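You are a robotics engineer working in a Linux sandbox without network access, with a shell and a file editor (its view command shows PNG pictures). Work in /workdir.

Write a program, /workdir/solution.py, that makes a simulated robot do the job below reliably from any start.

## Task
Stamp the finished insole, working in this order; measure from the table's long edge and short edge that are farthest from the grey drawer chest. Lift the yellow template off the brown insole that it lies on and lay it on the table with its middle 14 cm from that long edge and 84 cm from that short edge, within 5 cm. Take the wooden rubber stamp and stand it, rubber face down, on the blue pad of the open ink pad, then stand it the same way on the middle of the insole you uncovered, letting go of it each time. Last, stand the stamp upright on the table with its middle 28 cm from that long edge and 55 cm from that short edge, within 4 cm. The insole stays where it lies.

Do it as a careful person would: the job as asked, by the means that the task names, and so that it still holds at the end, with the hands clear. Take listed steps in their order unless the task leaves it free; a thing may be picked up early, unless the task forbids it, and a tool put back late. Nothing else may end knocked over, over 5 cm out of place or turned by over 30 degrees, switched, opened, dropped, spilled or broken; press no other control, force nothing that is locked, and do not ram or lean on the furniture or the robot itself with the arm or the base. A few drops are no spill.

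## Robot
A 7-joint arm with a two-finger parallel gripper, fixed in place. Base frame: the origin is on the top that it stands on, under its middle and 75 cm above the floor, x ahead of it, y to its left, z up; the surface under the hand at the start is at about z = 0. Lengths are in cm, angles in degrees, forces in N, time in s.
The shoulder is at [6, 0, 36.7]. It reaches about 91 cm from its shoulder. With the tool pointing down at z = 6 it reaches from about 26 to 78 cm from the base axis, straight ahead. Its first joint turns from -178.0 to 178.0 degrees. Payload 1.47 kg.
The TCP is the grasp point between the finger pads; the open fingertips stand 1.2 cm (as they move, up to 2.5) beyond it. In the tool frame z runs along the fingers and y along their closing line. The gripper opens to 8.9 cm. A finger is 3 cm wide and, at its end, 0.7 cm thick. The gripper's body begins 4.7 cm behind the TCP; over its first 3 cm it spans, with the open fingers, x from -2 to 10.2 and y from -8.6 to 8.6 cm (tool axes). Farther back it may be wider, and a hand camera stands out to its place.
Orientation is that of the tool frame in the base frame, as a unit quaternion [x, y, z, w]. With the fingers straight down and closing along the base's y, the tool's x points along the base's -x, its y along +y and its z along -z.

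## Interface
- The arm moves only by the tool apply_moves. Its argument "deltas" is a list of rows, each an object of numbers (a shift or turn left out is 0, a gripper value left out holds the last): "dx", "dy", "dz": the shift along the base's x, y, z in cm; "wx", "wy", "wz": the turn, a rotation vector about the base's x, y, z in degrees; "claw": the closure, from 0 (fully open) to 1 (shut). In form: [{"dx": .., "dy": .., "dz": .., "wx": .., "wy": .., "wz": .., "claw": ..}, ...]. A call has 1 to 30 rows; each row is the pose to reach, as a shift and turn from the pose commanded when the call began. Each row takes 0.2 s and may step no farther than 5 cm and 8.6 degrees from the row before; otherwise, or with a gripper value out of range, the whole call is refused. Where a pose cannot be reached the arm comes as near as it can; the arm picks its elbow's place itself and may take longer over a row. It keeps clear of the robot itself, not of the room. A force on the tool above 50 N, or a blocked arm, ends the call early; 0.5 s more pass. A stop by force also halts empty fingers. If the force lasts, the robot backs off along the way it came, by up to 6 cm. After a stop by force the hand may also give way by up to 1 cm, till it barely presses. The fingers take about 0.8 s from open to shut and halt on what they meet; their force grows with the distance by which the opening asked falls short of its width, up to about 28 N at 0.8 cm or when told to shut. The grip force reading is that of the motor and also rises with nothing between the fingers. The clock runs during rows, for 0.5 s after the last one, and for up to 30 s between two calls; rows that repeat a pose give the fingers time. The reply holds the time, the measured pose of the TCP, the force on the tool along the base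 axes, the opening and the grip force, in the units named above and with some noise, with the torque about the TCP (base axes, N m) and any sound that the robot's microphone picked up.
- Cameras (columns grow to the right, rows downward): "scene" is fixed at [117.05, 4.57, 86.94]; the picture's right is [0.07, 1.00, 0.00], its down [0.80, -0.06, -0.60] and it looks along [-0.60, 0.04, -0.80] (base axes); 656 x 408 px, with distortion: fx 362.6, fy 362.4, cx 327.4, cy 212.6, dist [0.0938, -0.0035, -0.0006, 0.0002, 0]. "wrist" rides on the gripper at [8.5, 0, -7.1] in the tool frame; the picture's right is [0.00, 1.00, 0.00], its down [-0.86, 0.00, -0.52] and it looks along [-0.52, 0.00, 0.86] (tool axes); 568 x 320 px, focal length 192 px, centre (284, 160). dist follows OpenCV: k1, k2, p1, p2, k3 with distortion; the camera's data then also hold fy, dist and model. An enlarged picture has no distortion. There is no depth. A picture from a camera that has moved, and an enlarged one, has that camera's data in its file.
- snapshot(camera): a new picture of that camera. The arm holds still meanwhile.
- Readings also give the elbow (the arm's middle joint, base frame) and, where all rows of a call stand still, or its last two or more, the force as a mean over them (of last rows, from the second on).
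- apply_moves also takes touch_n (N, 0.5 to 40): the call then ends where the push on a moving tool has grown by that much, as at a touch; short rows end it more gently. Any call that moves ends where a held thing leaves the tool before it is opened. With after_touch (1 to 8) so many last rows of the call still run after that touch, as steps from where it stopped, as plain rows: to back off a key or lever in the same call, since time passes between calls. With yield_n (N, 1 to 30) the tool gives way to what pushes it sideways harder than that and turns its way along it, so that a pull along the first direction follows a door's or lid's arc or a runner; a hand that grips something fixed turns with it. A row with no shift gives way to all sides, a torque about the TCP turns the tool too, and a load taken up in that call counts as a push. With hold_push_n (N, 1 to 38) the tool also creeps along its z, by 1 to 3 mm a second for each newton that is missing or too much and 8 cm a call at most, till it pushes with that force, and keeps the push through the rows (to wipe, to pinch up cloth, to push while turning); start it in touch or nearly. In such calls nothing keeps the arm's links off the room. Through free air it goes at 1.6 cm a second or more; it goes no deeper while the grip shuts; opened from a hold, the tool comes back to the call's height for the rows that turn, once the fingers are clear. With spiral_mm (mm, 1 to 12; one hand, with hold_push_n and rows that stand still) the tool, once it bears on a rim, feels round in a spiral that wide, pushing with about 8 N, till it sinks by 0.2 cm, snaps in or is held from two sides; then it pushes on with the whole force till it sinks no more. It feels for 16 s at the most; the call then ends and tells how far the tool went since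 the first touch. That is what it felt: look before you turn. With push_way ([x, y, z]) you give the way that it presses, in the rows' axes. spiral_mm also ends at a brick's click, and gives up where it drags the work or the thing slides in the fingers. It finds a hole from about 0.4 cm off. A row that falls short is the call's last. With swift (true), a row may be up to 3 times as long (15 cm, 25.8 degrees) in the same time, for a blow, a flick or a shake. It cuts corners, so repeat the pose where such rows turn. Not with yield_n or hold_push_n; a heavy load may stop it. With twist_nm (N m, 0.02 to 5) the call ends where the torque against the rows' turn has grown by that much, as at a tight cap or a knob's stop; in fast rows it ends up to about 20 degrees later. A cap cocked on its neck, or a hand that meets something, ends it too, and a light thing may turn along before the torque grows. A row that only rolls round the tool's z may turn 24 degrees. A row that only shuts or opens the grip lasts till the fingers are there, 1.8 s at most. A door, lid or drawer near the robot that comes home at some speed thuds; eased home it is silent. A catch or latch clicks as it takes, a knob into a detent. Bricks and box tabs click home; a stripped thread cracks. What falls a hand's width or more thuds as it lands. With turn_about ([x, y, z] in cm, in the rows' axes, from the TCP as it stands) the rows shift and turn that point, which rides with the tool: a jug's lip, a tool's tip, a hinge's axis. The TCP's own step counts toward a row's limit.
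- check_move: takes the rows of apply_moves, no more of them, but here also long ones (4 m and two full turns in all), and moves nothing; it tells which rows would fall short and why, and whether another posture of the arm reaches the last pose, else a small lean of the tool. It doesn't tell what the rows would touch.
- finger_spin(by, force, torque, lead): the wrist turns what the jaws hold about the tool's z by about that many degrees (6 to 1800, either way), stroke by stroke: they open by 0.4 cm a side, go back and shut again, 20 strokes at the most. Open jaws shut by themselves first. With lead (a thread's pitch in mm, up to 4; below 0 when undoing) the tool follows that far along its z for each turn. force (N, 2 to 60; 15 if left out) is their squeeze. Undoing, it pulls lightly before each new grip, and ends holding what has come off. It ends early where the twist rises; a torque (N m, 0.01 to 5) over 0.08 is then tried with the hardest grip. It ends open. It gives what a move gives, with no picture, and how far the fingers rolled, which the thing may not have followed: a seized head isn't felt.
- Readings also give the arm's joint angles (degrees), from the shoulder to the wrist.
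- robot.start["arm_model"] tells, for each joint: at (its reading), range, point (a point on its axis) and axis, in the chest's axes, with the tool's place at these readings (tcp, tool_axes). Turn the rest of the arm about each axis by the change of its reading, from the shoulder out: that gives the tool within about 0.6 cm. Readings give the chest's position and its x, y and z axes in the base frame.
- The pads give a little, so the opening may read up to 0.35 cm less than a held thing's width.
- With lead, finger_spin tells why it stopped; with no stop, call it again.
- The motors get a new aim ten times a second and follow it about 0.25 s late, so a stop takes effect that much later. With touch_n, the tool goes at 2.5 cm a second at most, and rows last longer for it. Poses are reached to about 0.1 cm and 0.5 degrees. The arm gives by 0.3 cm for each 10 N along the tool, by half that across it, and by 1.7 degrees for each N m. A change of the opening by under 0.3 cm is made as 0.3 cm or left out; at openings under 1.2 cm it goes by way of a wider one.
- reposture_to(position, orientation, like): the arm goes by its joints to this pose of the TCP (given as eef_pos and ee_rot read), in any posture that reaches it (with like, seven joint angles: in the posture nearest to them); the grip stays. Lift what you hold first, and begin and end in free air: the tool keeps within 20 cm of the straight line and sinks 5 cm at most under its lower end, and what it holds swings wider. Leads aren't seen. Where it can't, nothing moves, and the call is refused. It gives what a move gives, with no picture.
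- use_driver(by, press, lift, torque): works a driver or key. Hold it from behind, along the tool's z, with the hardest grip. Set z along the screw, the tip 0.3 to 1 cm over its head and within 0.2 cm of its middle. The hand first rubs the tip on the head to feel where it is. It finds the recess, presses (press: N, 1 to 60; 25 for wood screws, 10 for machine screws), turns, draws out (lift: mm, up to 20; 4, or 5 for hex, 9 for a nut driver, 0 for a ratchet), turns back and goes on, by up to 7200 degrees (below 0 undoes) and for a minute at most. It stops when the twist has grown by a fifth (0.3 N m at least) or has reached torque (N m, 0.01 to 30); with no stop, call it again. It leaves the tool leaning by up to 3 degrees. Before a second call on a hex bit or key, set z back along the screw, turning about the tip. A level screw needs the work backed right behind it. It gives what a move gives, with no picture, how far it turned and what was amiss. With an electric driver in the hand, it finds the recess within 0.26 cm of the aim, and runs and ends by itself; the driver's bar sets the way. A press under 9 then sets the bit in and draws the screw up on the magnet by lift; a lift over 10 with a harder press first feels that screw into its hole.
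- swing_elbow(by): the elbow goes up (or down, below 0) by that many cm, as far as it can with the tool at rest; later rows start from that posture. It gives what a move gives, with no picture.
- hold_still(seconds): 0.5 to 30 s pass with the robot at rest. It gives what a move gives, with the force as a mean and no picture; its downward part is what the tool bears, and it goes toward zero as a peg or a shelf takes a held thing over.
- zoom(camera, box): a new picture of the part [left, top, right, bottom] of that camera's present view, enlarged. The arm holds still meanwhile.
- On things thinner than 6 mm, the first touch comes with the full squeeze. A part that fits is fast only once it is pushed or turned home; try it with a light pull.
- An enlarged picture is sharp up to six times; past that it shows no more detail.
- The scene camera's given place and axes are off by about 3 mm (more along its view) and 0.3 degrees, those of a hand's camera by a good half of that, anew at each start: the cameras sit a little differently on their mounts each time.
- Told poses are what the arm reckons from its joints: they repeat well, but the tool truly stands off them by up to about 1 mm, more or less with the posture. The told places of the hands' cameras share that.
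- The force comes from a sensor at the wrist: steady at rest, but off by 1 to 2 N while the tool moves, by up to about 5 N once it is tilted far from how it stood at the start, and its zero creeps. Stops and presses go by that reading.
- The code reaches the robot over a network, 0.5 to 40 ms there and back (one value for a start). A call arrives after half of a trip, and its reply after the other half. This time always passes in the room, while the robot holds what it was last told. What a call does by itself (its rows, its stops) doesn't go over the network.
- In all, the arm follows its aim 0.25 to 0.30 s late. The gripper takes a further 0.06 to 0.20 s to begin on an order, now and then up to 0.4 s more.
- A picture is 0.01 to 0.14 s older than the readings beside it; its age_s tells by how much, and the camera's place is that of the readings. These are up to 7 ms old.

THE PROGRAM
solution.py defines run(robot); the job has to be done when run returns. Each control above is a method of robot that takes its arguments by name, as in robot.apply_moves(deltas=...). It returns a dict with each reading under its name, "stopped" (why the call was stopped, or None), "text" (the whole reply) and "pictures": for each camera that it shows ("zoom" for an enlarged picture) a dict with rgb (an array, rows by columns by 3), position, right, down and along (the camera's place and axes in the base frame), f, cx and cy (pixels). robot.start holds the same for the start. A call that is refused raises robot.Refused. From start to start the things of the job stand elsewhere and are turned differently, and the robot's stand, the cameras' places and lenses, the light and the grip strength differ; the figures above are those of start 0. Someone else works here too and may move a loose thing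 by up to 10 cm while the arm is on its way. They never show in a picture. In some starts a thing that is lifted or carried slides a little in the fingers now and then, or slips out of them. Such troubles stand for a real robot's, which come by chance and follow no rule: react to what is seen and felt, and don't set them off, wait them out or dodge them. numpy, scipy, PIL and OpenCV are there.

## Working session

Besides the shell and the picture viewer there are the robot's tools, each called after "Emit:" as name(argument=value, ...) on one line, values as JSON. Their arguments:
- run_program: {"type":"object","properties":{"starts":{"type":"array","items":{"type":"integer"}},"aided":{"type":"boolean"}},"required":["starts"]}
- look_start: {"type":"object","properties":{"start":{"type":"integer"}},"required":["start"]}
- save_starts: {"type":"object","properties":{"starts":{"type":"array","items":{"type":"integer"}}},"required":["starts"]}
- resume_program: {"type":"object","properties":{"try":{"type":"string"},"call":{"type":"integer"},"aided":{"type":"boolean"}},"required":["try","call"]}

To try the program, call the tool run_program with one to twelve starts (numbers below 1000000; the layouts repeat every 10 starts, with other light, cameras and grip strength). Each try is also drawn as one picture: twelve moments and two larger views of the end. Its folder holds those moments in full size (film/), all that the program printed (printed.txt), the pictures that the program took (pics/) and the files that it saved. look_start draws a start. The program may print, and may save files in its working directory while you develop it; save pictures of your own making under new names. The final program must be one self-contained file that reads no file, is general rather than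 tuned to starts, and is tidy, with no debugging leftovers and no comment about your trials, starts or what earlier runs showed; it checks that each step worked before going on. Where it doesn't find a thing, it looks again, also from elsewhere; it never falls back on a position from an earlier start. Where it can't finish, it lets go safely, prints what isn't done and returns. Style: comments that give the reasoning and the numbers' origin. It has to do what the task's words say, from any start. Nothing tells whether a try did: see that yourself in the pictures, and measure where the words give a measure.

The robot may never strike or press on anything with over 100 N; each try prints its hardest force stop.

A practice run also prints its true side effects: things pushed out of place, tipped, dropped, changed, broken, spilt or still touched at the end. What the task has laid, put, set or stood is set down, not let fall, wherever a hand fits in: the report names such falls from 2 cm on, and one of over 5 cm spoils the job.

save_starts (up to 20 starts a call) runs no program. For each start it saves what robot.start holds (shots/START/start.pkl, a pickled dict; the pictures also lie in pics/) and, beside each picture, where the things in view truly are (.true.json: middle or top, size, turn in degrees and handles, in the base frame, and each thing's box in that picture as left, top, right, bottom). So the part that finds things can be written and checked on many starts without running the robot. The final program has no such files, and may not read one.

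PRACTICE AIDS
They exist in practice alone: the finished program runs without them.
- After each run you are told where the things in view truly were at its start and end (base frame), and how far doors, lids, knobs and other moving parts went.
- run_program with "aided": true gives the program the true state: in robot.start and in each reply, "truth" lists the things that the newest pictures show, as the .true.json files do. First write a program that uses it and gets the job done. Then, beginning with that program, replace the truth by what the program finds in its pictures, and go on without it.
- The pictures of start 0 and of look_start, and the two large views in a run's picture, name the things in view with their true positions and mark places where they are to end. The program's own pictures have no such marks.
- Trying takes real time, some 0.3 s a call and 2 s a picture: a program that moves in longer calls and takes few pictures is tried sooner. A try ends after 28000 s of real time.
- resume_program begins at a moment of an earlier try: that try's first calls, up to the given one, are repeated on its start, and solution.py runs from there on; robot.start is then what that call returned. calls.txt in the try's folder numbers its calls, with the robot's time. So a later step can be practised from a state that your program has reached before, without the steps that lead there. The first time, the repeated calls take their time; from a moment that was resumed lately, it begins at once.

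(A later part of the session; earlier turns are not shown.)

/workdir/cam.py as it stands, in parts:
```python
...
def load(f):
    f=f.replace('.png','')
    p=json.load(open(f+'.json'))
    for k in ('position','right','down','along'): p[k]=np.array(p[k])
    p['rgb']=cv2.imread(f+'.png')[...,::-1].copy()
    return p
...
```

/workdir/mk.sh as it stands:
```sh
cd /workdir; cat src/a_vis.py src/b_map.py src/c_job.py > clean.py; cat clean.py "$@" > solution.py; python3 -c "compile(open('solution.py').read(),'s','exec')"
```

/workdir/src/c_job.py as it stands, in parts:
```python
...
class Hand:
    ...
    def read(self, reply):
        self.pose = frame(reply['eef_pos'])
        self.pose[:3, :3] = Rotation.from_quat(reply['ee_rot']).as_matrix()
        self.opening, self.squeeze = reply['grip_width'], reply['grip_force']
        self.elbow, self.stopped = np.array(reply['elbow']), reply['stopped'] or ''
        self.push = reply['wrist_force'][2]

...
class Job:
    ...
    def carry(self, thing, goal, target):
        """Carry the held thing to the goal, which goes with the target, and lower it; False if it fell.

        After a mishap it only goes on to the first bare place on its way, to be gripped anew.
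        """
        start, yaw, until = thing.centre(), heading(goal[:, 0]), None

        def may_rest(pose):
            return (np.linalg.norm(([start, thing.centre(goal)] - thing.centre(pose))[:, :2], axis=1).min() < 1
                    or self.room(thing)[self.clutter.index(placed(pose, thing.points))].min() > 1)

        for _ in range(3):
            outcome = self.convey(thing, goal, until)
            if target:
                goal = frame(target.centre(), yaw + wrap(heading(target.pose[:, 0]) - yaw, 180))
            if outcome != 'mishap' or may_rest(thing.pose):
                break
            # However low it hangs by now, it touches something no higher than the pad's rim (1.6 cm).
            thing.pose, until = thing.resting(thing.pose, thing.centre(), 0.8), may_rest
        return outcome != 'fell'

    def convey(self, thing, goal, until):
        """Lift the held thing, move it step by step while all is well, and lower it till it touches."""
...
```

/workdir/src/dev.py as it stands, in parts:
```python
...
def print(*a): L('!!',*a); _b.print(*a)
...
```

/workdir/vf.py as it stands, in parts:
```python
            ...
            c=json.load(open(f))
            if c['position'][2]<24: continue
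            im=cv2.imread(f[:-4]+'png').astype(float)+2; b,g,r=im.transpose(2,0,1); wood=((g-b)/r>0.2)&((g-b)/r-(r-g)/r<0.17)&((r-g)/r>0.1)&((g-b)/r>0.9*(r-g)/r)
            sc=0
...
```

Emit:
run_program(starts=[44,45,46,47,48,49,50,51,52,53])

```text
start 44: the program ran to its end; ended at 203 s after 166 calls; force stops 0; side effects: none; picture: runs/027_start44/film.png
truly, at the start (base frame, cm): right marking template middle [42.6, 23.8, 1.0], turned -72.0 degrees; table front strip top [20.0, 21.5, 0.0], turned 180.0 degrees; rubber stamp middle [77.1, 7.7, 3.9], turned 1.0 degrees; ink pad top [45.8, -3.1, 1.4], turned -96.0 degrees; right insole middle [48.1, 19.0, 0.6], turned -90.0 degrees; table marking spot top [73.0, 10.0, 0.0], turned 180.0 degrees; marked left insole middle [30.4, -3.2, 5.5], turned 91.0 degrees; marked left insole middle [29.7, -3.9, 6.8], turned 87.0 degrees; marked left insole middle [29.4, -4.5, 7.4], turned 86.0 degrees; marked left insole middle [29.9, -4.5, 6.2], turned 87.0 degrees; marked left insole middle [30.9, -4.1, 4.3], turned 91.0 degrees; marked left insole middle [30.7, -4.6, 4.9], turned 90.0 degrees; marked left insole middle [32.4, -3.4, 1.8], turned 92.0 degrees; marked left insole middle [31.3, -5.0, 3.7], turned 93.0 degrees; pen middle [65.8, 27.6, 0.5], turned -153.0 degrees; marked left insole middle [31.7, -4.9, 2.5], turned 91.0 degrees
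truly, at the end (base frame, cm): right marking template middle [30.3, 21.5, 0.5], turned -53.0 degrees; table front strip top [20.0, 21.5, 0.0], turned 180.0 degrees; rubber stamp middle [59.5, 6.5, 3.9], turned -101.0 degrees; ink pad top [45.8, -3.1, 1.4], turned -95.0 degrees; right insole middle [48.1, 19.0, 0.6], turned -90.0 degrees; table marking spot top [73.0, 10.0, 0.0], turned 180.0 degrees; wedge insole middle [72.7, -16.6, 13.6], turned 156.0 degrees; wedge insole middle [73.3, -15.8, 12.9], turned 158.0 degrees; wedge insole middle [73.9, -15.3, 12.1], turned 160.0 degrees; wedge insole middle [74.4, -14.3, 11.4], turned 163.0 degrees; wedge insole middle [75.0, -12.4, 9.9], turned 165.0 degrees; wedge insole middle [75.3, -10.9, 9.2], turned 167.0 degrees; wedge insole middle [75.1, -13.6, 10.7], turned 162.0 degrees; wedge insole middle [75.9, -10.0, 8.5], turned 167.0 degrees; wedge insole middle [75.6, -10.2, 7.8], turned 170.0 degrees; wedge insole middle [76.4, -9.4, 7.0], turned 169.0 degrees
The insole is stamped, and the template and the stamp are in their places.

start 45: the program ran to its end; ended at 197 s after 161 calls; force stops 0; side effects: none; picture: runs/027_start45/film.png
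truly, at the start (base frame, cm): right marking template middle [42.5, 23.8, 1.0], turned -72.0 degrees; table front strip top [20.0, 21.5, 0.0], turned -180.0 degrees; rubber stamp middle [74.2, 5.3, 3.9], turned -77.0 degrees; ink pad top [47.1, -0.5, 1.4], turned 173.0 degrees; right insole middle [48.1, 19.0, 0.6], turned -90.0 degrees; table marking spot top [73.0, 10.0, 0.0], turned -180.0 degrees; ink pad middle [46.7, -4.1, 0.8], turned 173.0 degrees; wedge insole middle [72.8, -16.6, 13.6], turned 157.0 degrees; paper slip middle [64.0, -7.5, 0.1], its own corners [[66.5, -3.8, 0.0], [61.5, -3.8, 0.0], [61.5, -11.2, 0.0], [66.5, -11.2, 0.0]], 100% lying open; wedge insole middle [73.4, -15.8, 12.9], turned 158.0 degrees; wedge insole middle [74.0, -15.3, 12.1], turned 160.0 degrees; wedge insole middle [74.5, -14.3, 11.4], turned 163.0 degrees; wedge insole middle [75.0, -12.4, 9.9], turned 165.0 degrees; wedge insole middle [75.3, -10.9, 9.2], turned 167.0 degrees; wedge insole middle [75.2, -13.6, 10.7], turned 162.0 degrees; wedge insole middle [75.9, -10.0, 8.5], turned 167.0 degrees
truly, at the end (base frame, cm): right marking template middle [31.1, 21.7, 0.5], turned -57.0 degrees; table front strip top [20.0, 21.5, 0.0], turned -180.0 degrees; rubber stamp middle [60.2, 6.8, 3.9], turned 101.0 degrees; ink pad top [47.1, -0.5, 1.4], turned 173.0 degrees; right insole middle [48.1, 19.0, 0.6], turned -90.0 degrees; table marking spot top [73.0, 10.0, 0.0], turned -180.0 degrees; wedge insole middle [72.8, -16.6, 13.6], turned 157.0 degrees; wedge insole middle [73.4, -15.8, 12.9], turned 158.0 degrees; wedge insole middle [74.0, -15.3, 12.1], turned 160.0 degrees; wedge insole middle [74.5, -14.3, 11.4], turned 163.0 degrees; wedge insole middle [75.0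, -12.4, 9.9], turned 165.0 degrees; wedge insole middle [75.2, -13.6, 10.7], turned 162.0 degrees; wedge insole middle [75.3, -10.9, 9.2], turned 167.0 degrees; wedge insole middle [75.9, -10.0, 8.5], turned 167.0 degrees; wedge insole middle [75.6, -10.2, 7.8], turned 170.0 degrees; wedge insole middle [76.4, -9.4, 7.0], turned 169.0 degrees
The insole is stamped, and the template and the stamp are in their places.

start 46: the program ran to its end; ended at 212 s after 172 calls; force stops 0; side effects: none; picture: runs/027_start46/film.png
truly, at the start (base frame, cm): right marking template middle [42.6, 23.8, 1.0], turned -72.0 degrees; table front strip top [20.0, 21.5, 0.0], turned 180.0 degrees; rubber stamp middle [78.2, 14.1, 3.9], turned 49.0 degrees; ink pad top [49.0, -0.4, 1.4], turned 180.0 degrees; right insole middle [48.1, 19.0, 0.6], turned -90.0 degrees; table marking spot top [73.0, 10.0, 0.0], turned 180.0 degrees; marked left insole middle [30.4, -3.2, 5.5], turned 91.0 degrees; marked left insole middle [29.7, -3.9, 6.8], turned 87.0 degrees; marked left insole middle [29.4, -4.5, 7.4], turned 86.0 degrees; marked left insole middle [29.9, -4.5, 6.2], turned 87.0 degrees; ink pad middle [49.0, -4.0, 0.8], turned 180.0 degrees; marked left insole middle [30.9, -4.1, 4.3], turned 91.0 degrees; marked left insole middle [30.7, -4.6, 4.9], turned 90.0 degrees; marked left insole middle [32.4, -3.4, 1.8], turned 92.0 degrees; marked left insole middle [31.3, -5.0, 3.7], turned 93.0 degrees; marked left insole middle [31.7, -4.9, 2.5], turned 91.0 degrees
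truly, at the end (base frame, cm): right marking template middle [30.4, 21.7, 0.5], turned -57.0 degrees; table front strip top [20.0, 21.5, 0.0], turned 180.0 degrees; rubber stamp middle [59.6, 6.7, 3.9], turned -80.0 degrees; ink pad top [49.1, -0.4, 1.4], turned 180.0 degrees; right insole middle [48.1, 19.0, 0.6], turned -90.0 degrees; table marking spot top [73.0, 10.0, 0.0], turned 180.0 degrees; wedge insole middle [72.7, -16.6, 13.6], turned 156.0 degrees; wedge insole middle [73.3, -15.8, 12.9], turned 158.0 degrees; wedge insole middle [73.9, -15.3, 12.1], turned 160.0 degrees; wedge insole middle [74.4, -14.3, 11.4], turned 163.0 degrees; wedge insole middle [75.0, -12.4, 9.9], turned 165.0 degrees; wedge insole middle [75.3, -10.9, 9.2], turned 167.0 degrees; wedge insole middle [75.1, -13.6, 10.7], turned 162.0 degrees; wedge insole middle [75.9, -10.0, 8.5], turned 167.0 degrees; wedge insole middle [75.6, -10.2, 7.8], turned 170.0 degrees; wedge insole middle [76.4, -9.4, 7.0], turned 169.0 degrees
The insole is stamped, and the template and the stamp are in their places.

start 47: the program ran to its end; ended at 205 s after 167 calls; force stops 0; side effects: none; picture: runs/027_start47/film.png
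truly, at the start (base frame, cm): right marking template middle [42.6, 23.8, 1.0], turned -72.0 degrees; table front strip top [20.0, 21.5, 0.0], turned 180.0 degrees; rubber stamp middle [76.6, 14.4, 3.9], turned 90.0 degrees; ink pad top [49.0, -0.4, 1.4], turned 180.0 degrees; right insole middle [48.1, 19.0, 0.6], turned -90.0 degrees; table marking spot top [73.0, 10.0, 0.0], turned 180.0 degrees; marked left insole middle [29.7, -3.9, 6.8], turned 87.0 degrees; marked left insole middle [30.4, -3.2, 5.5], turned 91.0 degrees; marked left insole middle [29.4, -4.5, 7.4], turned 86.0 degrees; marked left insole middle [29.9, -4.5, 6.2], turned 87.0 degrees; pen middle [65.8, 27.6, 0.5], turned -153.0 degrees; marked left insole middle [30.9, -4.1, 4.3], turned 91.0 degrees; marked left insole middle [30.7, -4.6, 4.9], turned 90.0 degrees
truly, at the end (base frame, cm): right marking template middle [30.8, 20.7, 0.5], turned -47.0 degrees; table front strip top [20.0, 21.5, 0.0], turned 180.0 degrees; rubber stamp middle [59.8, 6.6, 3.9], turned 99.0 degrees; ink pad top [49.1, -0.4, 1.4], turned 180.0 degrees; right insole middle [48.1, 19.0, 0.6], turned -90.0 degrees; table marking spot top [73.0, 10.0, 0.0], turned 180.0 degrees; wedge insole middle [72.7, -16.6, 13.6], turned 156.0 degrees; wedge insole middle [73.3, -15.8, 12.9], turned 158.0 degrees; wedge insole middle [73.9, -15.3, 12.1], turned 160.0 degrees; wedge insole middle [74.4, -14.3, 11.4], turned 163.0 degrees; wedge insole middle [75.0, -12.4, 9.9], turned 165.0 degrees; wedge insole middle [75.3, -10.9, 9.2], turned 167.0 degrees; wedge insole middle [75.1, -13.6, 10.7], turned 162.0 degrees; wedge insole middle [75.9, -10.0, 8.5], turned 167.0 degrees; wedge insole middle [75.6, -10.2, 7.8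], turned 170.0 degrees; wedge insole middle [76.4, -9.4, 7.0], turned 169.0 degrees
The insole is stamped, and the template and the stamp are in their places.

start 48: the program ran to its end; ended at 200 s after 173 calls; force stops 0; side effects: none; picture: runs/027_start48/film.png
truly, at the start (base frame, cm): right marking template middle [42.6, 23.8, 1.0], turned -72.0 degrees; table front strip top [20.0, 21.5, 0.0], turned 180.0 degrees; rubber stamp middle [77.1, 21.3, 3.9], turned 53.0 degrees; ink pad top [47.8, -7.3, 1.4], turned 9.0 degrees; right insole middle [48.1, 19.0, 0.6], turned -90.0 degrees; table marking spot top [73.0, 10.0, 0.0], turned 180.0 degrees; pen refill middle [42.8, -25.3, 0.3], turned -20.0 degrees; pen refill middle [42.2, -26.7, 0.3], turned -19.0 degrees; work sheet middle [58.0, -23.3, 0.0], its own corners [[65.6, -13.1, 0.0], [50.8, -12.8, 0.0], [50.4, -33.5, 0.0], [65.2, -33.8, 0.0]], 100% lying open; plastic sleeve middle [41.6, -27.3, 0.4]; pen refill middle [41.7, -28.3, 0.3], turned -21.0 degrees; ink pad middle [47.2, -3.7, 0.8], turned 9.0 degrees; pen refill middle [41.1, -29.6, 0.3], turned -19.0 degrees; wedge insole middle [72.7, -16.6, 13.6], turned 156.0 degrees; wedge insole middle [73.3, -15.8, 12.9], turned 158.0 degrees; wedge insole middle [73.9, -15.3, 12.1], turned 160.0 degrees
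truly, at the end (base frame, cm): right marking template middle [30.5, 21.5, 0.5], turned -57.0 degrees; table front strip top [20.0, 21.5, 0.0], turned 180.0 degrees; rubber stamp middle [59.6, 6.5, 3.9], turned 99.0 degrees; ink pad top [47.8, -7.3, 1.4], turned 9.0 degrees; right insole middle [48.1, 19.0, 0.6], turned -90.0 degrees; table marking spot top [73.0, 10.0, 0.0], turned 180.0 degrees; wedge insole middle [72.7, -16.6, 13.6], turned 156.0 degrees; wedge insole middle [73.3, -15.8, 12.9], turned 158.0 degrees; wedge insole middle [73.9, -15.3, 12.1], turned 160.0 degrees; wedge insole middle [74.4, -14.3, 11.4], turned 163.0 degrees; wedge insole middle [75.0, -12.4, 9.9], turned 165.0 degrees; wedge insole middle [75.3, -10.9, 9.2], turned 167.0 degrees; wedge insole middle [75.1, -13.6, 10.7], turned 162.0 degrees; wedge insole middle [75.9, -10.0, 8.5], turned 167.0 degrees; wedge insole middle [75.6, -10.2, 7.8], turned 170.0 degrees; wedge insole middle [76.4, -9.4, 7.0], turned 169.0 degrees
The insole is stamped, and the template and the stamp are in their places.

start 49: the program ran to its end; ended at 246 s after 199 calls; force stops 0; side effects: none; picture: runs/027_start49/film.png
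truly, at the start (base frame, cm): right marking template middle [42.6, 23.8, 1.0], turned -72.0 degrees; table front strip top [20.0, 21.5, 0.0], turned 180.0 degrees; rubber stamp middle [75.4, 17.0, 3.9], turned -51.0 degrees; ink pad top [49.0, -0.4, 1.4], turned 180.0 degrees; right insole middle [48.1, 19.0, 0.6], turned -90.0 degrees; table marking spot top [73.0, 10.0, 0.0], turned 180.0 degrees; pen middle [65.8, 27.6, 0.5], turned -153.0 degrees
truly, at the end (base frame, cm): right marking template middle [30.4, 21.8, 0.5], turned -62.0 degrees; table front strip top [20.0, 21.5, 0.0], turned 180.0 degrees; rubber stamp middle [59.4, 6.7, 3.9], turned 99.0 degrees; ink pad top [49.0, -0.4, 1.4], turned 180.0 degrees; right insole middle [48.1, 19.0, 0.6], turned -90.0 degrees; table marking spot top [73.0, 10.0, 0.0], turned 180.0 degrees; wedge insole middle [72.7, -16.6, 13.6], turned 156.0 degrees; wedge insole middle [73.3, -15.8, 12.9], turned 158.0 degrees; wedge insole middle [73.9, -15.3, 12.1], turned 160.0 degrees; wedge insole middle [74.4, -14.3, 11.4], turned 163.0 degrees; wedge insole middle [75.0, -12.4, 9.9], turned 165.0 degrees; wedge insole middle [75.3, -10.9, 9.2], turned 167.0 degrees; wedge insole middle [75.1, -13.6, 10.7], turned 162.0 degrees; wedge insole middle [75.9, -10.0, 8.5], turned 167.0 degrees; wedge insole middle [75.6, -10.2, 7.8], turned 170.0 degrees; wedge insole middle [76.4, -9.4, 7.0], turned 169.0 degrees
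The template slid in the fingers.
The insole is stamped, and the template and the stamp are in their places.

start 50: the program ran to its end; ended at 220 s after 173 calls; force stops 0; side effects: none; picture: runs/027_start50/film.png
truly, at the start (base frame, cm): right marking template middle [42.6, 23.8, 1.0], turned -72.0 degrees; table front strip top [20.0, 21.5, 0.0], turned 180.0 degrees; rubber stamp middle [70.4, 17.8, 3.9], turned -56.0 degrees; ink pad top [56.6, -5.4, 1.4], turned 82.0 degrees; right insole middle [48.1, 19.0, 0.6], turned -90.0 degrees; table marking spot top [73.0, 10.0, 0.0], turned 180.0 degrees; marked left insole middle [29.4, -4.5, 7.4], turned 86.0 degrees; marked left insole middle [29.7, -3.9, 6.8], turned 87.0 degrees; marked left insole middle [30.4, -3.2, 5.5], turned 91.0 degrees; marked left insole middle [29.9, -4.5, 6.2], turned 87.0 degrees; marked left insole middle [30.7, -4.6, 4.9], turned 90.0 degrees; marked left insole middle [30.9, -4.1, 4.3], turned 91.0 degrees; marked left insole middle [31.3, -5.0, 3.7], turned 93.0 degrees; marked left insole middle [32.4, -3.4, 1.8], turned 92.0 degrees; marked left insole middle [31.9, -5.5, 3.1], turned 93.0 degrees; marked left insole middle [31.7, -4.9, 2.5], turned 91.0 degrees
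truly, at the end (base frame, cm): right marking template middle [30.2, 20.3, 0.5], turned -48.0 degrees; table front strip top [20.0, 21.5, 0.0], turned 180.0 degrees; rubber stamp middle [59.5, 6.4, 3.9], turned 98.0 degrees; ink pad top [56.6, -5.5, 1.4], turned 82.0 degrees; right insole middle [48.1, 19.0, 0.6], turned -90.0 degrees; table marking spot top [73.0, 10.0, 0.0], turned 180.0 degrees; wedge insole middle [72.7, -16.6, 13.6], turned 156.0 degrees; wedge insole middle [73.3, -15.8, 12.9], turned 158.0 degrees; wedge insole middle [73.9, -15.3, 12.1], turned 160.0 degrees; wedge insole middle [74.4, -14.3, 11.4], turned 163.0 degrees; wedge insole middle [75.0, -12.4, 9.9], turned 165.0 degrees; wedge insole middle [75.3, -10.9, 9.2], turned 167.0 degrees; wedge insole middle [75.1, -13.6, 10.7], turned 162.0 degrees; wedge insole middle [75.9, -10.0, 8.5], turned 167.0 degrees; wedge insole middle [75.6, -10.2, 7.8], turned 170.0 degrees; wedge insole middle [76.4, -9.4, 7.0], turned 169.0 degrees
The insole is stamped, and the template and the stamp are in their places.

start 51: the program ran to its end; ended at 281 s after 231 calls; force stops 0; side effects: none; picture: runs/027_start51/film.png
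truly, at the start (base frame, cm): right marking template middle [42.6, 23.8, 1.0], turned -72.0 degrees; table front strip top [20.0, 21.5, 0.0], turned 180.0 degrees; rubber stamp middle [69.7, 9.1, 3.9], turned -24.0 degrees; ink pad top [49.0, -0.4, 1.4], turned 180.0 degrees; right insole middle [48.1, 19.0, 0.6], turned -90.0 degrees; table marking spot top [73.0, 10.0, 0.0], turned 180.0 degrees; marked left insole middle [30.4, -3.2, 5.5], turned 91.0 degrees; marked left insole middle [29.7, -3.9, 6.8], turned 87.0 degrees; marked left insole middle [29.4, -4.5, 7.4], turned 86.0 degrees; marked left insole middle [29.9, -4.5, 6.2], turned 87.0 degrees; marked left insole middle [30.9, -4.1, 4.3], turned 91.0 degrees; marked left insole middle [30.7, -4.6, 4.9], turned 90.0 degrees; marked left insole middle [32.4, -3.4, 1.8], turned 92.0 degrees; pen middle [65.8, 27.6, 0.5], turned -153.0 degrees; marked left insole middle [31.3, -5.0, 3.7], turned 93.0 degrees; marked left insole middle [31.7, -4.9, 2.5], turned 91.0 degrees
truly, at the end (base frame, cm): right marking template middle [30.6, 20.5, 0.5], turned -47.0 degrees; table front strip top [20.0, 21.5, 0.0], turned 180.0 degrees; rubber stamp middle [59.6, 6.6, 3.9], turned -81.0 degrees; ink pad top [49.0, -1.0, 1.4], turned 176.0 degrees; right insole middle [48.1, 19.0, 0.6], turned -90.0 degrees; table marking spot top [73.0, 10.0, 0.0], turned 180.0 degrees; wedge insole middle [72.7, -16.6, 13.6], turned 156.0 degrees; wedge insole middle [73.3, -15.8, 12.9], turned 158.0 degrees; wedge insole middle [73.9, -15.3, 12.1], turned 160.0 degrees; wedge insole middle [74.4, -14.3, 11.4], turned 163.0 degrees; wedge insole middle [75.0, -12.4, 9.9], turned 165.0 degrees; wedge insole middle [75.3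, -10.9, 9.2], turned 167.0 degrees; wedge insole middle [75.1, -13.6, 10.7], turned 162.0 degrees; wedge insole middle [75.9, -10.0, 8.5], turned 167.0 degrees; wedge insole middle [75.6, -10.2, 7.8], turned 170.0 degrees; wedge insole middle [76.4, -9.4, 7.0], turned 169.0 degrees
The template slid in the fingers.
The stamp slid in the fingers.
The stamp slid in the fingers.
The ink pad has moved.
The insole is stamped, and the template and the stamp are in their places.

start 52: the program ran to its end; ended at 233 s after 186 calls; force stops 0; side effects: none; picture: runs/027_start52/film.png
truly, at the start (base frame, cm): right marking template middle [42.6, 23.8, 1.0], turned -72.0 degrees; table front strip top [20.0, 21.5, 0.0], turned 180.0 degrees; rubber stamp middle [73.6, 8.9, 3.9], turned 12.0 degrees; ink pad top [49.0, -0.4, 1.4], turned 180.0 degrees; right insole middle [48.1, 19.0, 0.6], turned -90.0 degrees; table marking spot top [73.0, 10.0, 0.0], turned 180.0 degrees; ink pad middle [49.0, -4.0, 0.8], turned 180.0 degrees; marked left insole middle [29.4, -4.5, 7.4], turned 86.0 degrees; marked left insole middle [29.7, -3.9, 6.8], turned 87.0 degrees; marked left insole middle [30.4, -3.2, 5.5], turned 91.0 degrees; paper slip middle [64.0, -7.5, 0.1], its own corners [[66.5, -3.8, 0.0], [61.5, -3.8, 0.0], [61.5, -11.2, 0.0], [66.5, -11.2, 0.0]], 100% lying open; wedge insole middle [72.7, -16.6, 13.6], turned 156.0 degrees; wedge insole middle [73.3, -15.8, 12.9], turned 158.0 degrees; marked left insole middle [32.4, -3.4, 1.8], turned 92.0 degrees; wedge insole middle [73.9, -15.3, 12.1], turned 160.0 degrees; marked left insole middle [32.5, -4.9, 1.1], turned 97.0 degrees
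truly, at the end (base frame, cm): right marking template middle [30.7, 21.5, 0.5], turned -58.0 degrees; table front strip top [20.0, 21.5, 0.0], turned 180.0 degrees; rubber stamp middle [59.5, 6.8, 3.9], turned -100.0 degrees; ink pad top [49.1, -0.4, 1.4], turned 180.0 degrees; right insole middle [48.1, 19.0, 0.6], turned -90.0 degrees; table marking spot top [73.0, 10.0, 0.0], turned 180.0 degrees; wedge insole middle [72.7, -16.6, 13.6], turned 156.0 degrees; wedge insole middle [73.3, -15.8, 12.9], turned 158.0 degrees; wedge insole middle [73.9, -15.3, 12.1], turned 160.0 degrees; wedge insole middle [74.4, -14.3, 11.4], turned 163.0 degrees; wedge insole middle [75.0, -12.4, 9.9], turned 165.0 degrees; wedge insole middle [75.3, -10.9, 9.2], turned 167.0 degrees; wedge insole middle [75.1, -13.6, 10.7], turned 162.0 degrees; wedge insole middle [75.9, -10.0, 8.5], turned 167.0 degrees; wedge insole middle [75.6, -10.2, 7.8], turned 170.0 degrees; wedge insole middle [76.4, -9.4, 7.0], turned 169.0 degrees
The stamp slid in the fingers.
The insole is stamped, and the template and the stamp are in their places.

start 53: the program ran to its end; ended at 228 s after 209 calls; force stops 0; side effects: none; picture: runs/027_start53/film.png
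truly, at the start (base frame, cm): right marking template middle [42.6, 23.8, 1.0], turned -72.0 degrees; table front strip top [20.0, 21.5, 0.0], turned 180.0 degrees; rubber stamp middle [79.7, 19.1, 3.9], turned 31.0 degrees; ink pad top [49.0, -0.4, 1.4], turned 180.0 degrees; right insole middle [48.1, 19.0, 0.6], turned -90.0 degrees; table marking spot top [73.0, 10.0, 0.0], turned 180.0 degrees; marked left insole middle [29.4, -4.5, 7.4], turned 86.0 degrees; marked left insole middle [29.7, -3.9, 6.8], turned 87.0 degrees; marked left insole middle [30.4, -3.2, 5.5], turned 91.0 degrees; marked left insole middle [29.9, -4.5, 6.2], turned 87.0 degrees; marked left insole middle [30.7, -4.6, 4.9], turned 90.0 degrees; marked left insole middle [30.9, -4.1, 4.3], turned 91.0 degrees; marked left insole middle [31.3, -5.0, 3.7], turned 93.0 degrees; marked left insole middle [32.4, -3.4, 1.8], turned 92.0 degrees; marked left insole middle [31.9, -5.5, 3.1], turned 93.0 degrees; marked left insole middle [31.7, -4.9, 2.5], turned 91.0 degrees
truly, at the end (base frame, cm): right marking template middle [30.4, 21.7, 0.5], turned -57.0 degrees; table front strip top [20.0, 21.5, 0.0], turned 180.0 degrees; rubber stamp middle [59.3, 6.6, 3.9], turned -80.0 degrees; ink pad top [49.0, -0.4, 1.4], turned 180.0 degrees; right insole middle [48.1, 19.0, 0.6], turned -90.0 degrees; table marking spot top [73.0, 10.0, 0.0], turned 180.0 degrees; wedge insole middle [72.7, -16.6, 13.6], turned 156.0 degrees; wedge insole middle [73.3, -15.8, 12.9], turned 158.0 degrees; wedge insole middle [73.9, -15.3, 12.1], turned 160.0 degrees; wedge insole middle [74.4, -14.3, 11.4], turned 163.0 degrees; wedge insole middle [75.0, -12.4, 9.9], turned 165.0 degrees; wedge insole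 middle [75.3, -10.9, 9.2], turned 167.0 degrees; wedge insole middle [75.1, -13.6, 10.7], turned 162.0 degrees; wedge insole middle [75.9, -10.0, 8.5], turned 167.0 degrees; wedge insole middle [75.6, -10.2, 7.8], turned 170.0 degrees; wedge insole middle [76.4, -9.4, 7.0], turned 169.0 degrees
The insole is stamped, and the template and the stamp are in their places.
```

```bash
cd /workdir && python3 vf.py runs/027_* && ls runs/027_start53 && cat runs/027_start53/printed.txt && awk '{print $4}' runs/027_start53/calls.txt | sort | uniq -c;  awk '{print $4}' runs/027_start46/calls.txt | sort | uniq -c
```

```text
calls.txt
film
film.png
pics
printed.txt
solution.py
The insole is stamped, and the template and the stamp are in their places.
    109 apply_moves
     30 check_move
      2 reposture_to
     60 snapshot
      8 swing_elbow
    103 apply_moves
      4 check_move
      1 reposture_to
     57 snapshot
      7 swing_elbow
```

View /workdir/view/vf.png

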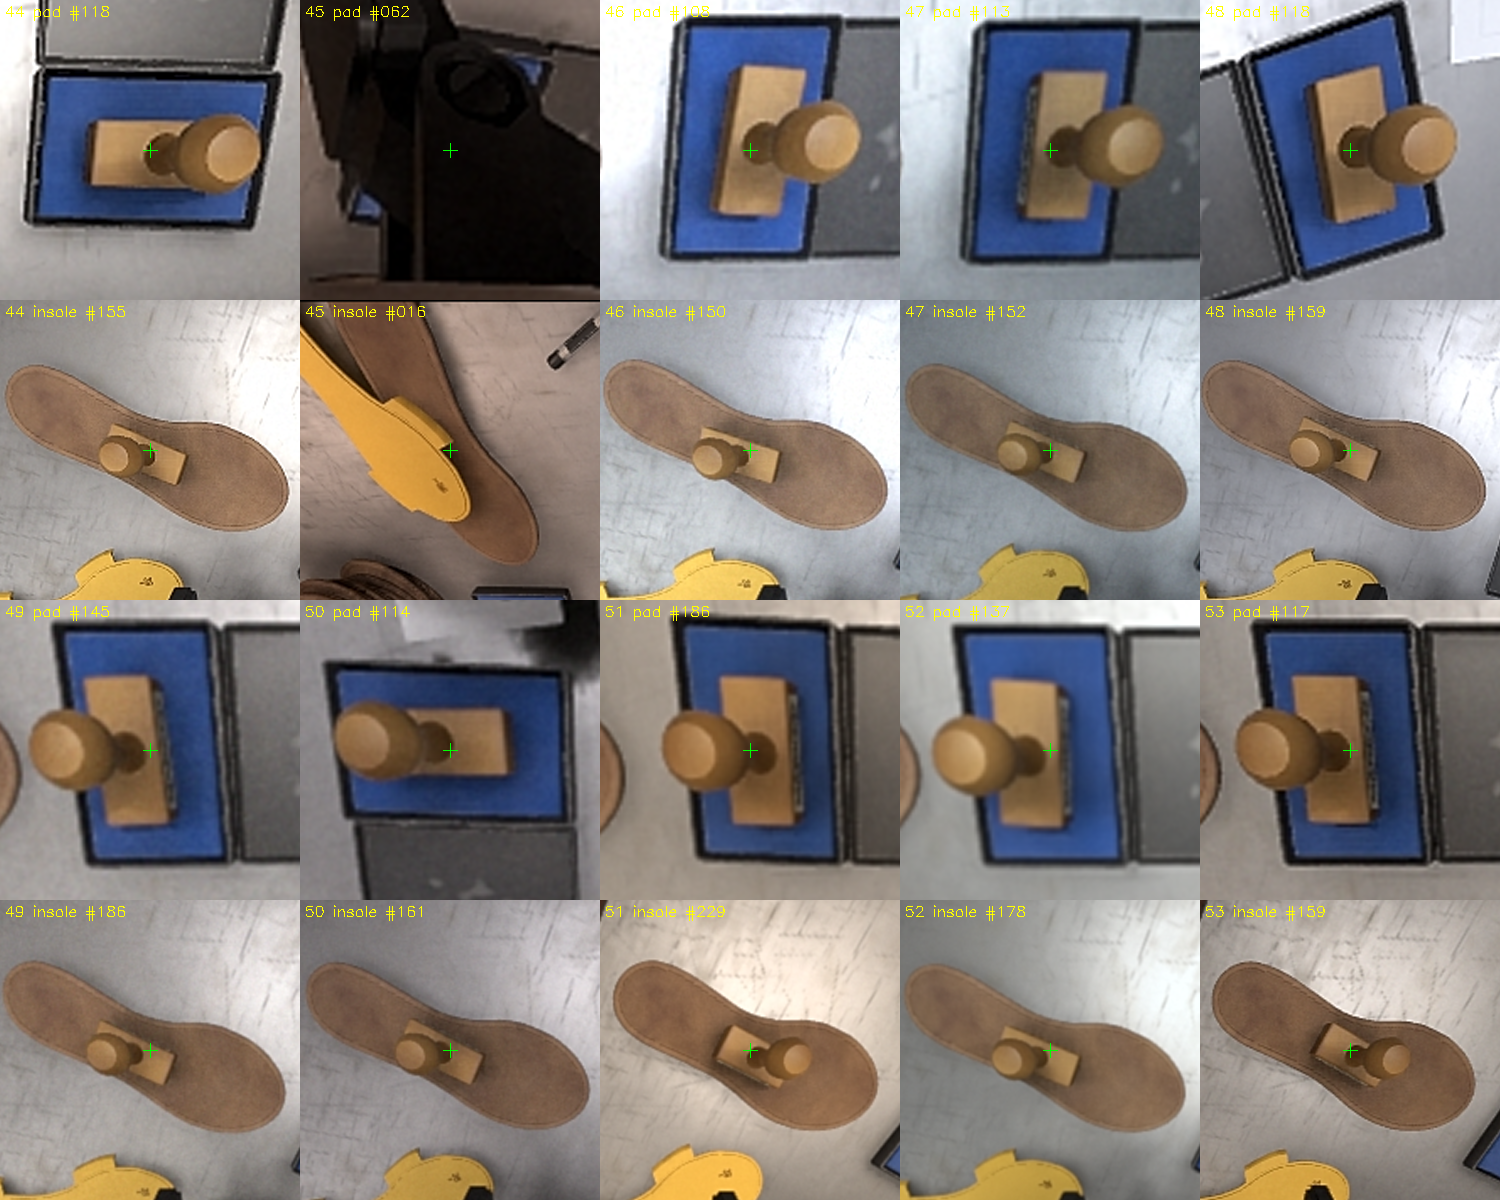

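```bash
cd /workdir && python3 - <<'E'
import glob,json,numpy as np,cv2
fs=[f for f in sorted(glob.glob('runs/027_start45/pics/*_wrist.json')) if json.load(open(f))['position'][2]>24 and int(f[-14:-11])>85]
t=[]
for f in fs:
    im=cv2.imread(f[:-4]+'png'); cv2.putText(im,f[-14:-11],(4,16),0,0.6,(0,255,255),2); t.append(im)
while len(t)%3: t.append(t[0]*0)
cv2.imwrite('view/s45.png',np.vstack([np.hstack(t[i:i+3]) for i in range(0,len(t),3)]))
print(len(fs))
E
grep -n -B6 -A3 check_move runs/027_start53/calls.txt | awk '{print $1,$2,$4}' | tr '\n' ';'
```

```text
11
14-14 21.8 apply_moves;15-15 21.8 snapshot;16-16 32.4 apply_moves;17-17 32.4 snapshot;18-18 34.3 apply_moves;19-19 34.3 snapshot;20:20 34.6 check_move;21-21 36.0 apply_moves;22-22 37.5 apply_moves;23-23 42.9 apply_moves;--  ;49-49 69.6 snapshot;50-50 72.0 apply_moves;51-51 73.0 apply_moves;52-52 73.0 snapshot;53-53 75.9 apply_moves;54-54 75.9 snapshot;55:55 76.6 check_move;56-56 78.4 apply_moves;57-57 80.3 apply_moves;58-58 84.7 apply_moves;--  ;97-97 124.1 swing_elbow;98-98 124.2 snapshot;99-99 125.9 apply_moves;100-100 125.9 snapshot;101-101 128.0 apply_moves;102-102 128.0 snapshot;103:103 128.5 check_move;104:104 128.5 check_move;105-105 129.3 apply_moves;106-106 131.2 apply_moves;107-107 132.3 swing_elbow;--  ;136-136 164.7 snapshot;137-137 166.0 apply_moves;138-138 166.1 snapshot;139-139 168.1 apply_moves;140-140 169.2 swing_elbow;141-141 169.2 snapshot;142:142 169.9 check_move;143:143 169.9 check_move;144:144 169.9 check_move;145:145 169.9 check_move;146:146 170.0 check_move;147:147 170.0 check_move;148:148 170.0 check_move;149:149 170.0 check_move;150:150 170.1 check_move;151:151 170.1 check_move;152:152 170.1 check_move;153:153 170.1 check_move;154:154 170.1 check_move;155:155 170.2 check_move;156:156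 170.2 check_move;157:157 170.2 check_move;158:158 170.2 check_move;159:159 170.3 check_move;160:160 170.3 check_move;161:161 170.3 check_move;162:162 170.3 check_move;163:163 170.4 check_move;164:164 170.4 check_move;165:165 170.4 check_move;166:166 170.4 check_move;167-167 171.8 apply_moves;168-168 172.7 swing_elbow;169-169 181.0 reposture_to;170-170 183.2 apply_moves;171-171 185.4 apply_moves;172-172 186.5 apply_moves;173-173 186.6 snapshot;174-174 188.6 apply_moves;175-175 188.6 snapshot;176:176 189.3 check_move;177-177 190.1 apply_moves;178-178 192.4 apply_moves;179-179 193.1 apply_moves;
```

View /workdir/view/s45.png

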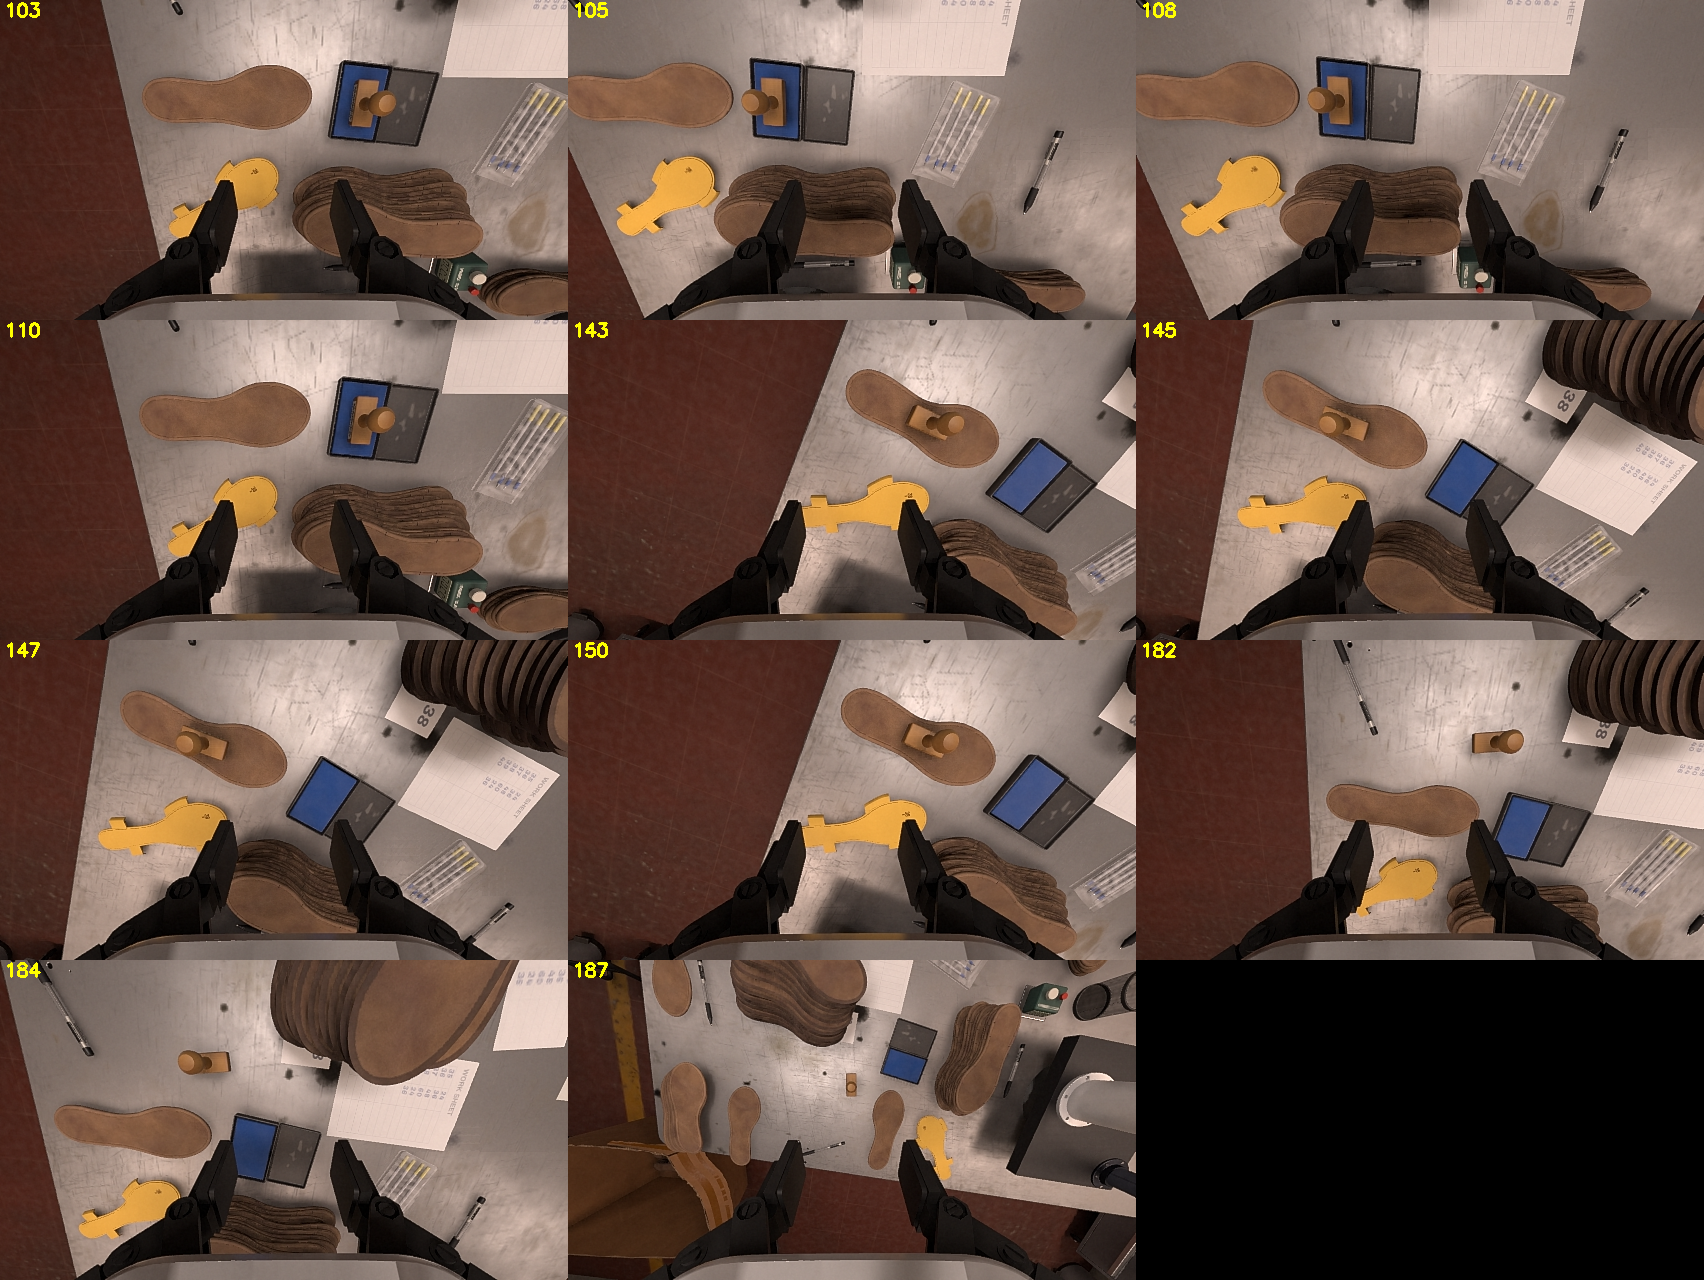

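```bash
cd /workdir && python3 - <<'E'
import glob,json,numpy as np,cv2
fs=[]
for f in sorted(glob.glob('runs/027_start51/pics/*_wrist.json')):
    c=json.load(open(f)); n=int(f[-14:-11])
    if 135<n<=186: fs.append((f,c))
print([(f[-14:-11],np.round(c['position']).tolist()) for f,c in fs])
t=[]
for f,c in fs[-15:]:
    im=cv2.imread(f[:-4]+'png'); cv2.putText(im,f[-14:-11],(4,16),0,0.6,(0,255,255),2); t.append(im)
while len(t)%3: t.append(t[0]*0)
cv2.imwrite('view/s51.png',np.vstack([np.hstack(t[i:i+3]) for i in range(0,len(t),3)]))
E
cmp solution.py runs/027_start51/solution.py && echo same
```

```text
[('138', [59.0, 13.0, 16.0]), ('140', [55.0, 11.0, 16.0]), ('143', [54.0, 11.0, 16.0]), ('145', [54.0, 11.0, 18.0]), ('147', [50.0, 10.0, 18.0]), ('156', [52.0, 12.0, 30.0]), ('159', [53.0, -10.0, 30.0]), ('164', [60.0, 5.0, 21.0]), ('169', [60.0, 5.0, 15.0]), ('171', [60.0, 5.0, 16.0]), ('173', [58.0, 4.0, 17.0]), ('175', [56.0, 2.0, 16.0]), ('182', [49.0, 10.0, 30.0]), ('184', [48.0, -12.0, 30.0]), ('186', [48.0, -12.0, 30.0])]
same
```

View /workdir/view/s51.png

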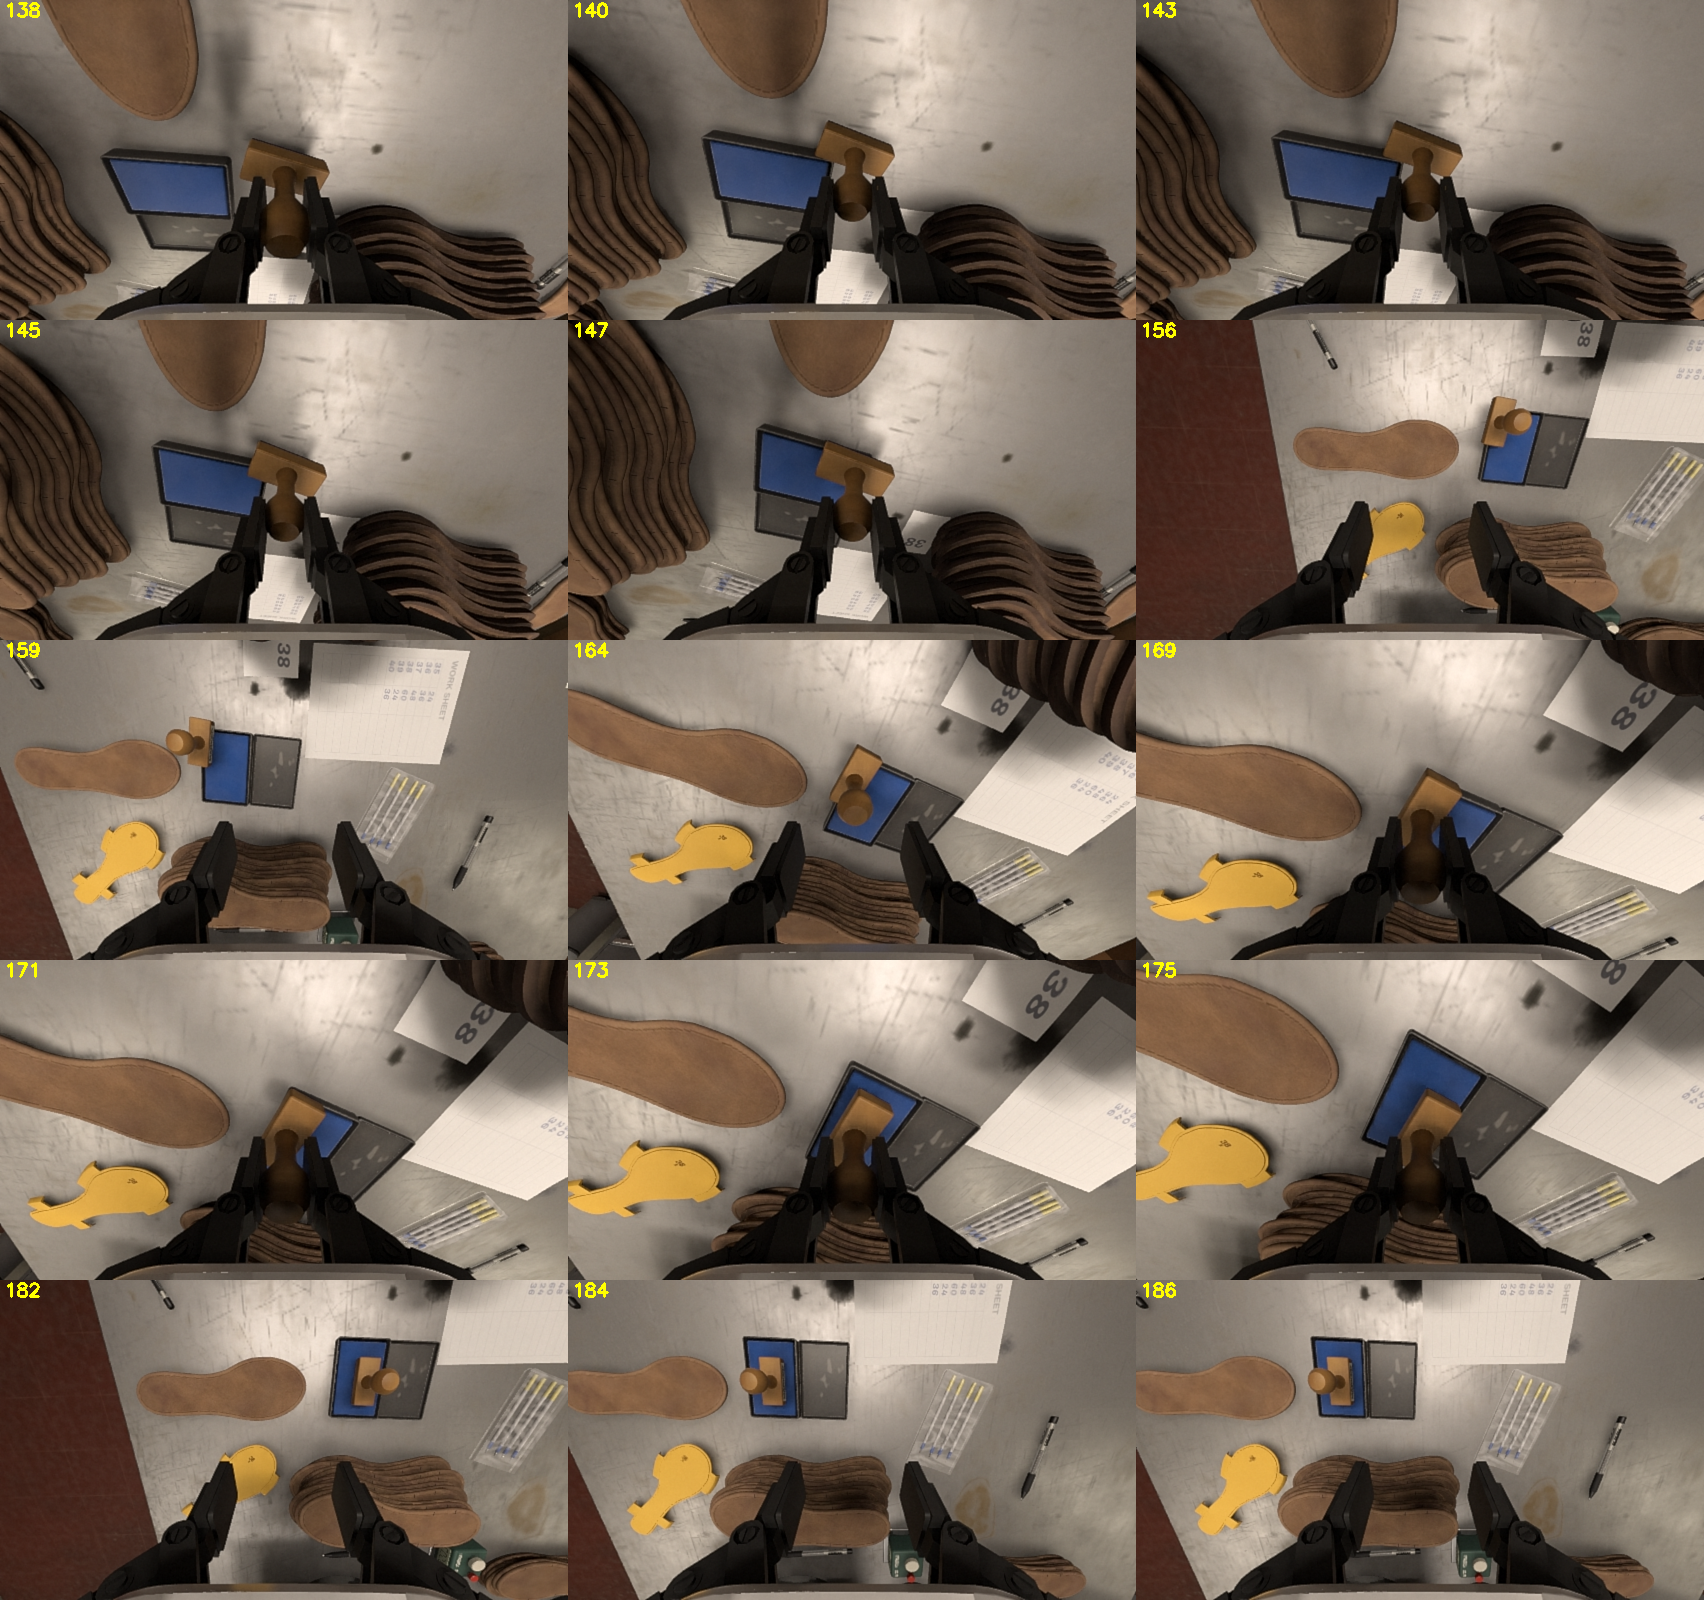

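```bash
cd /workdir && python3 - <<'E'
def rep(p,a,b):
    s=open(p).read(); assert s.count(a)==1,a
    open(p,'w').write(s.replace(a,b))
rep('src/c_job.py',"""        for _ in range(3):
            outcome = self.convey(thing, goal, until)
""","""        for _ in range(8):                          # let go on an edge, it may topple: hold on for long
            outcome = self.convey(thing, goal, until)
""")
# checking script: white-balance first, and only pictures after the template was laid
s=open('vf.py').read()
s=s.replace("im=cv2.imread(f[:-4]+'png').astype(float)+2; b,g,r","im=cv2.imread(f[:-4]+'png').astype(float)+2; hi,lo=im.max(2),im.min(2); gr=im[(hi-lo<0.25*hi)&(lo>50)&(hi<235)]; im/=np.median(gr/gr.mean(1,keepdims=True),0); b,g,r")
s=s.replace("&((r-g)/r>0.1)","&((r-g)/r>0.1)&(r>60)").replace("if c['position'][2]<24: continue","if c['position'][2]<24 or int(f[-14:-11])<70: continue")
open('vf.py','w').write(s)
E
sh mk.sh && cp solution.py final_028.py && diff final_027.py solution.py
```

```text
947c947
<         for _ in range(3):
---
>         for _ in range(8):                          # let go on an edge, it may topple: hold on for long
```

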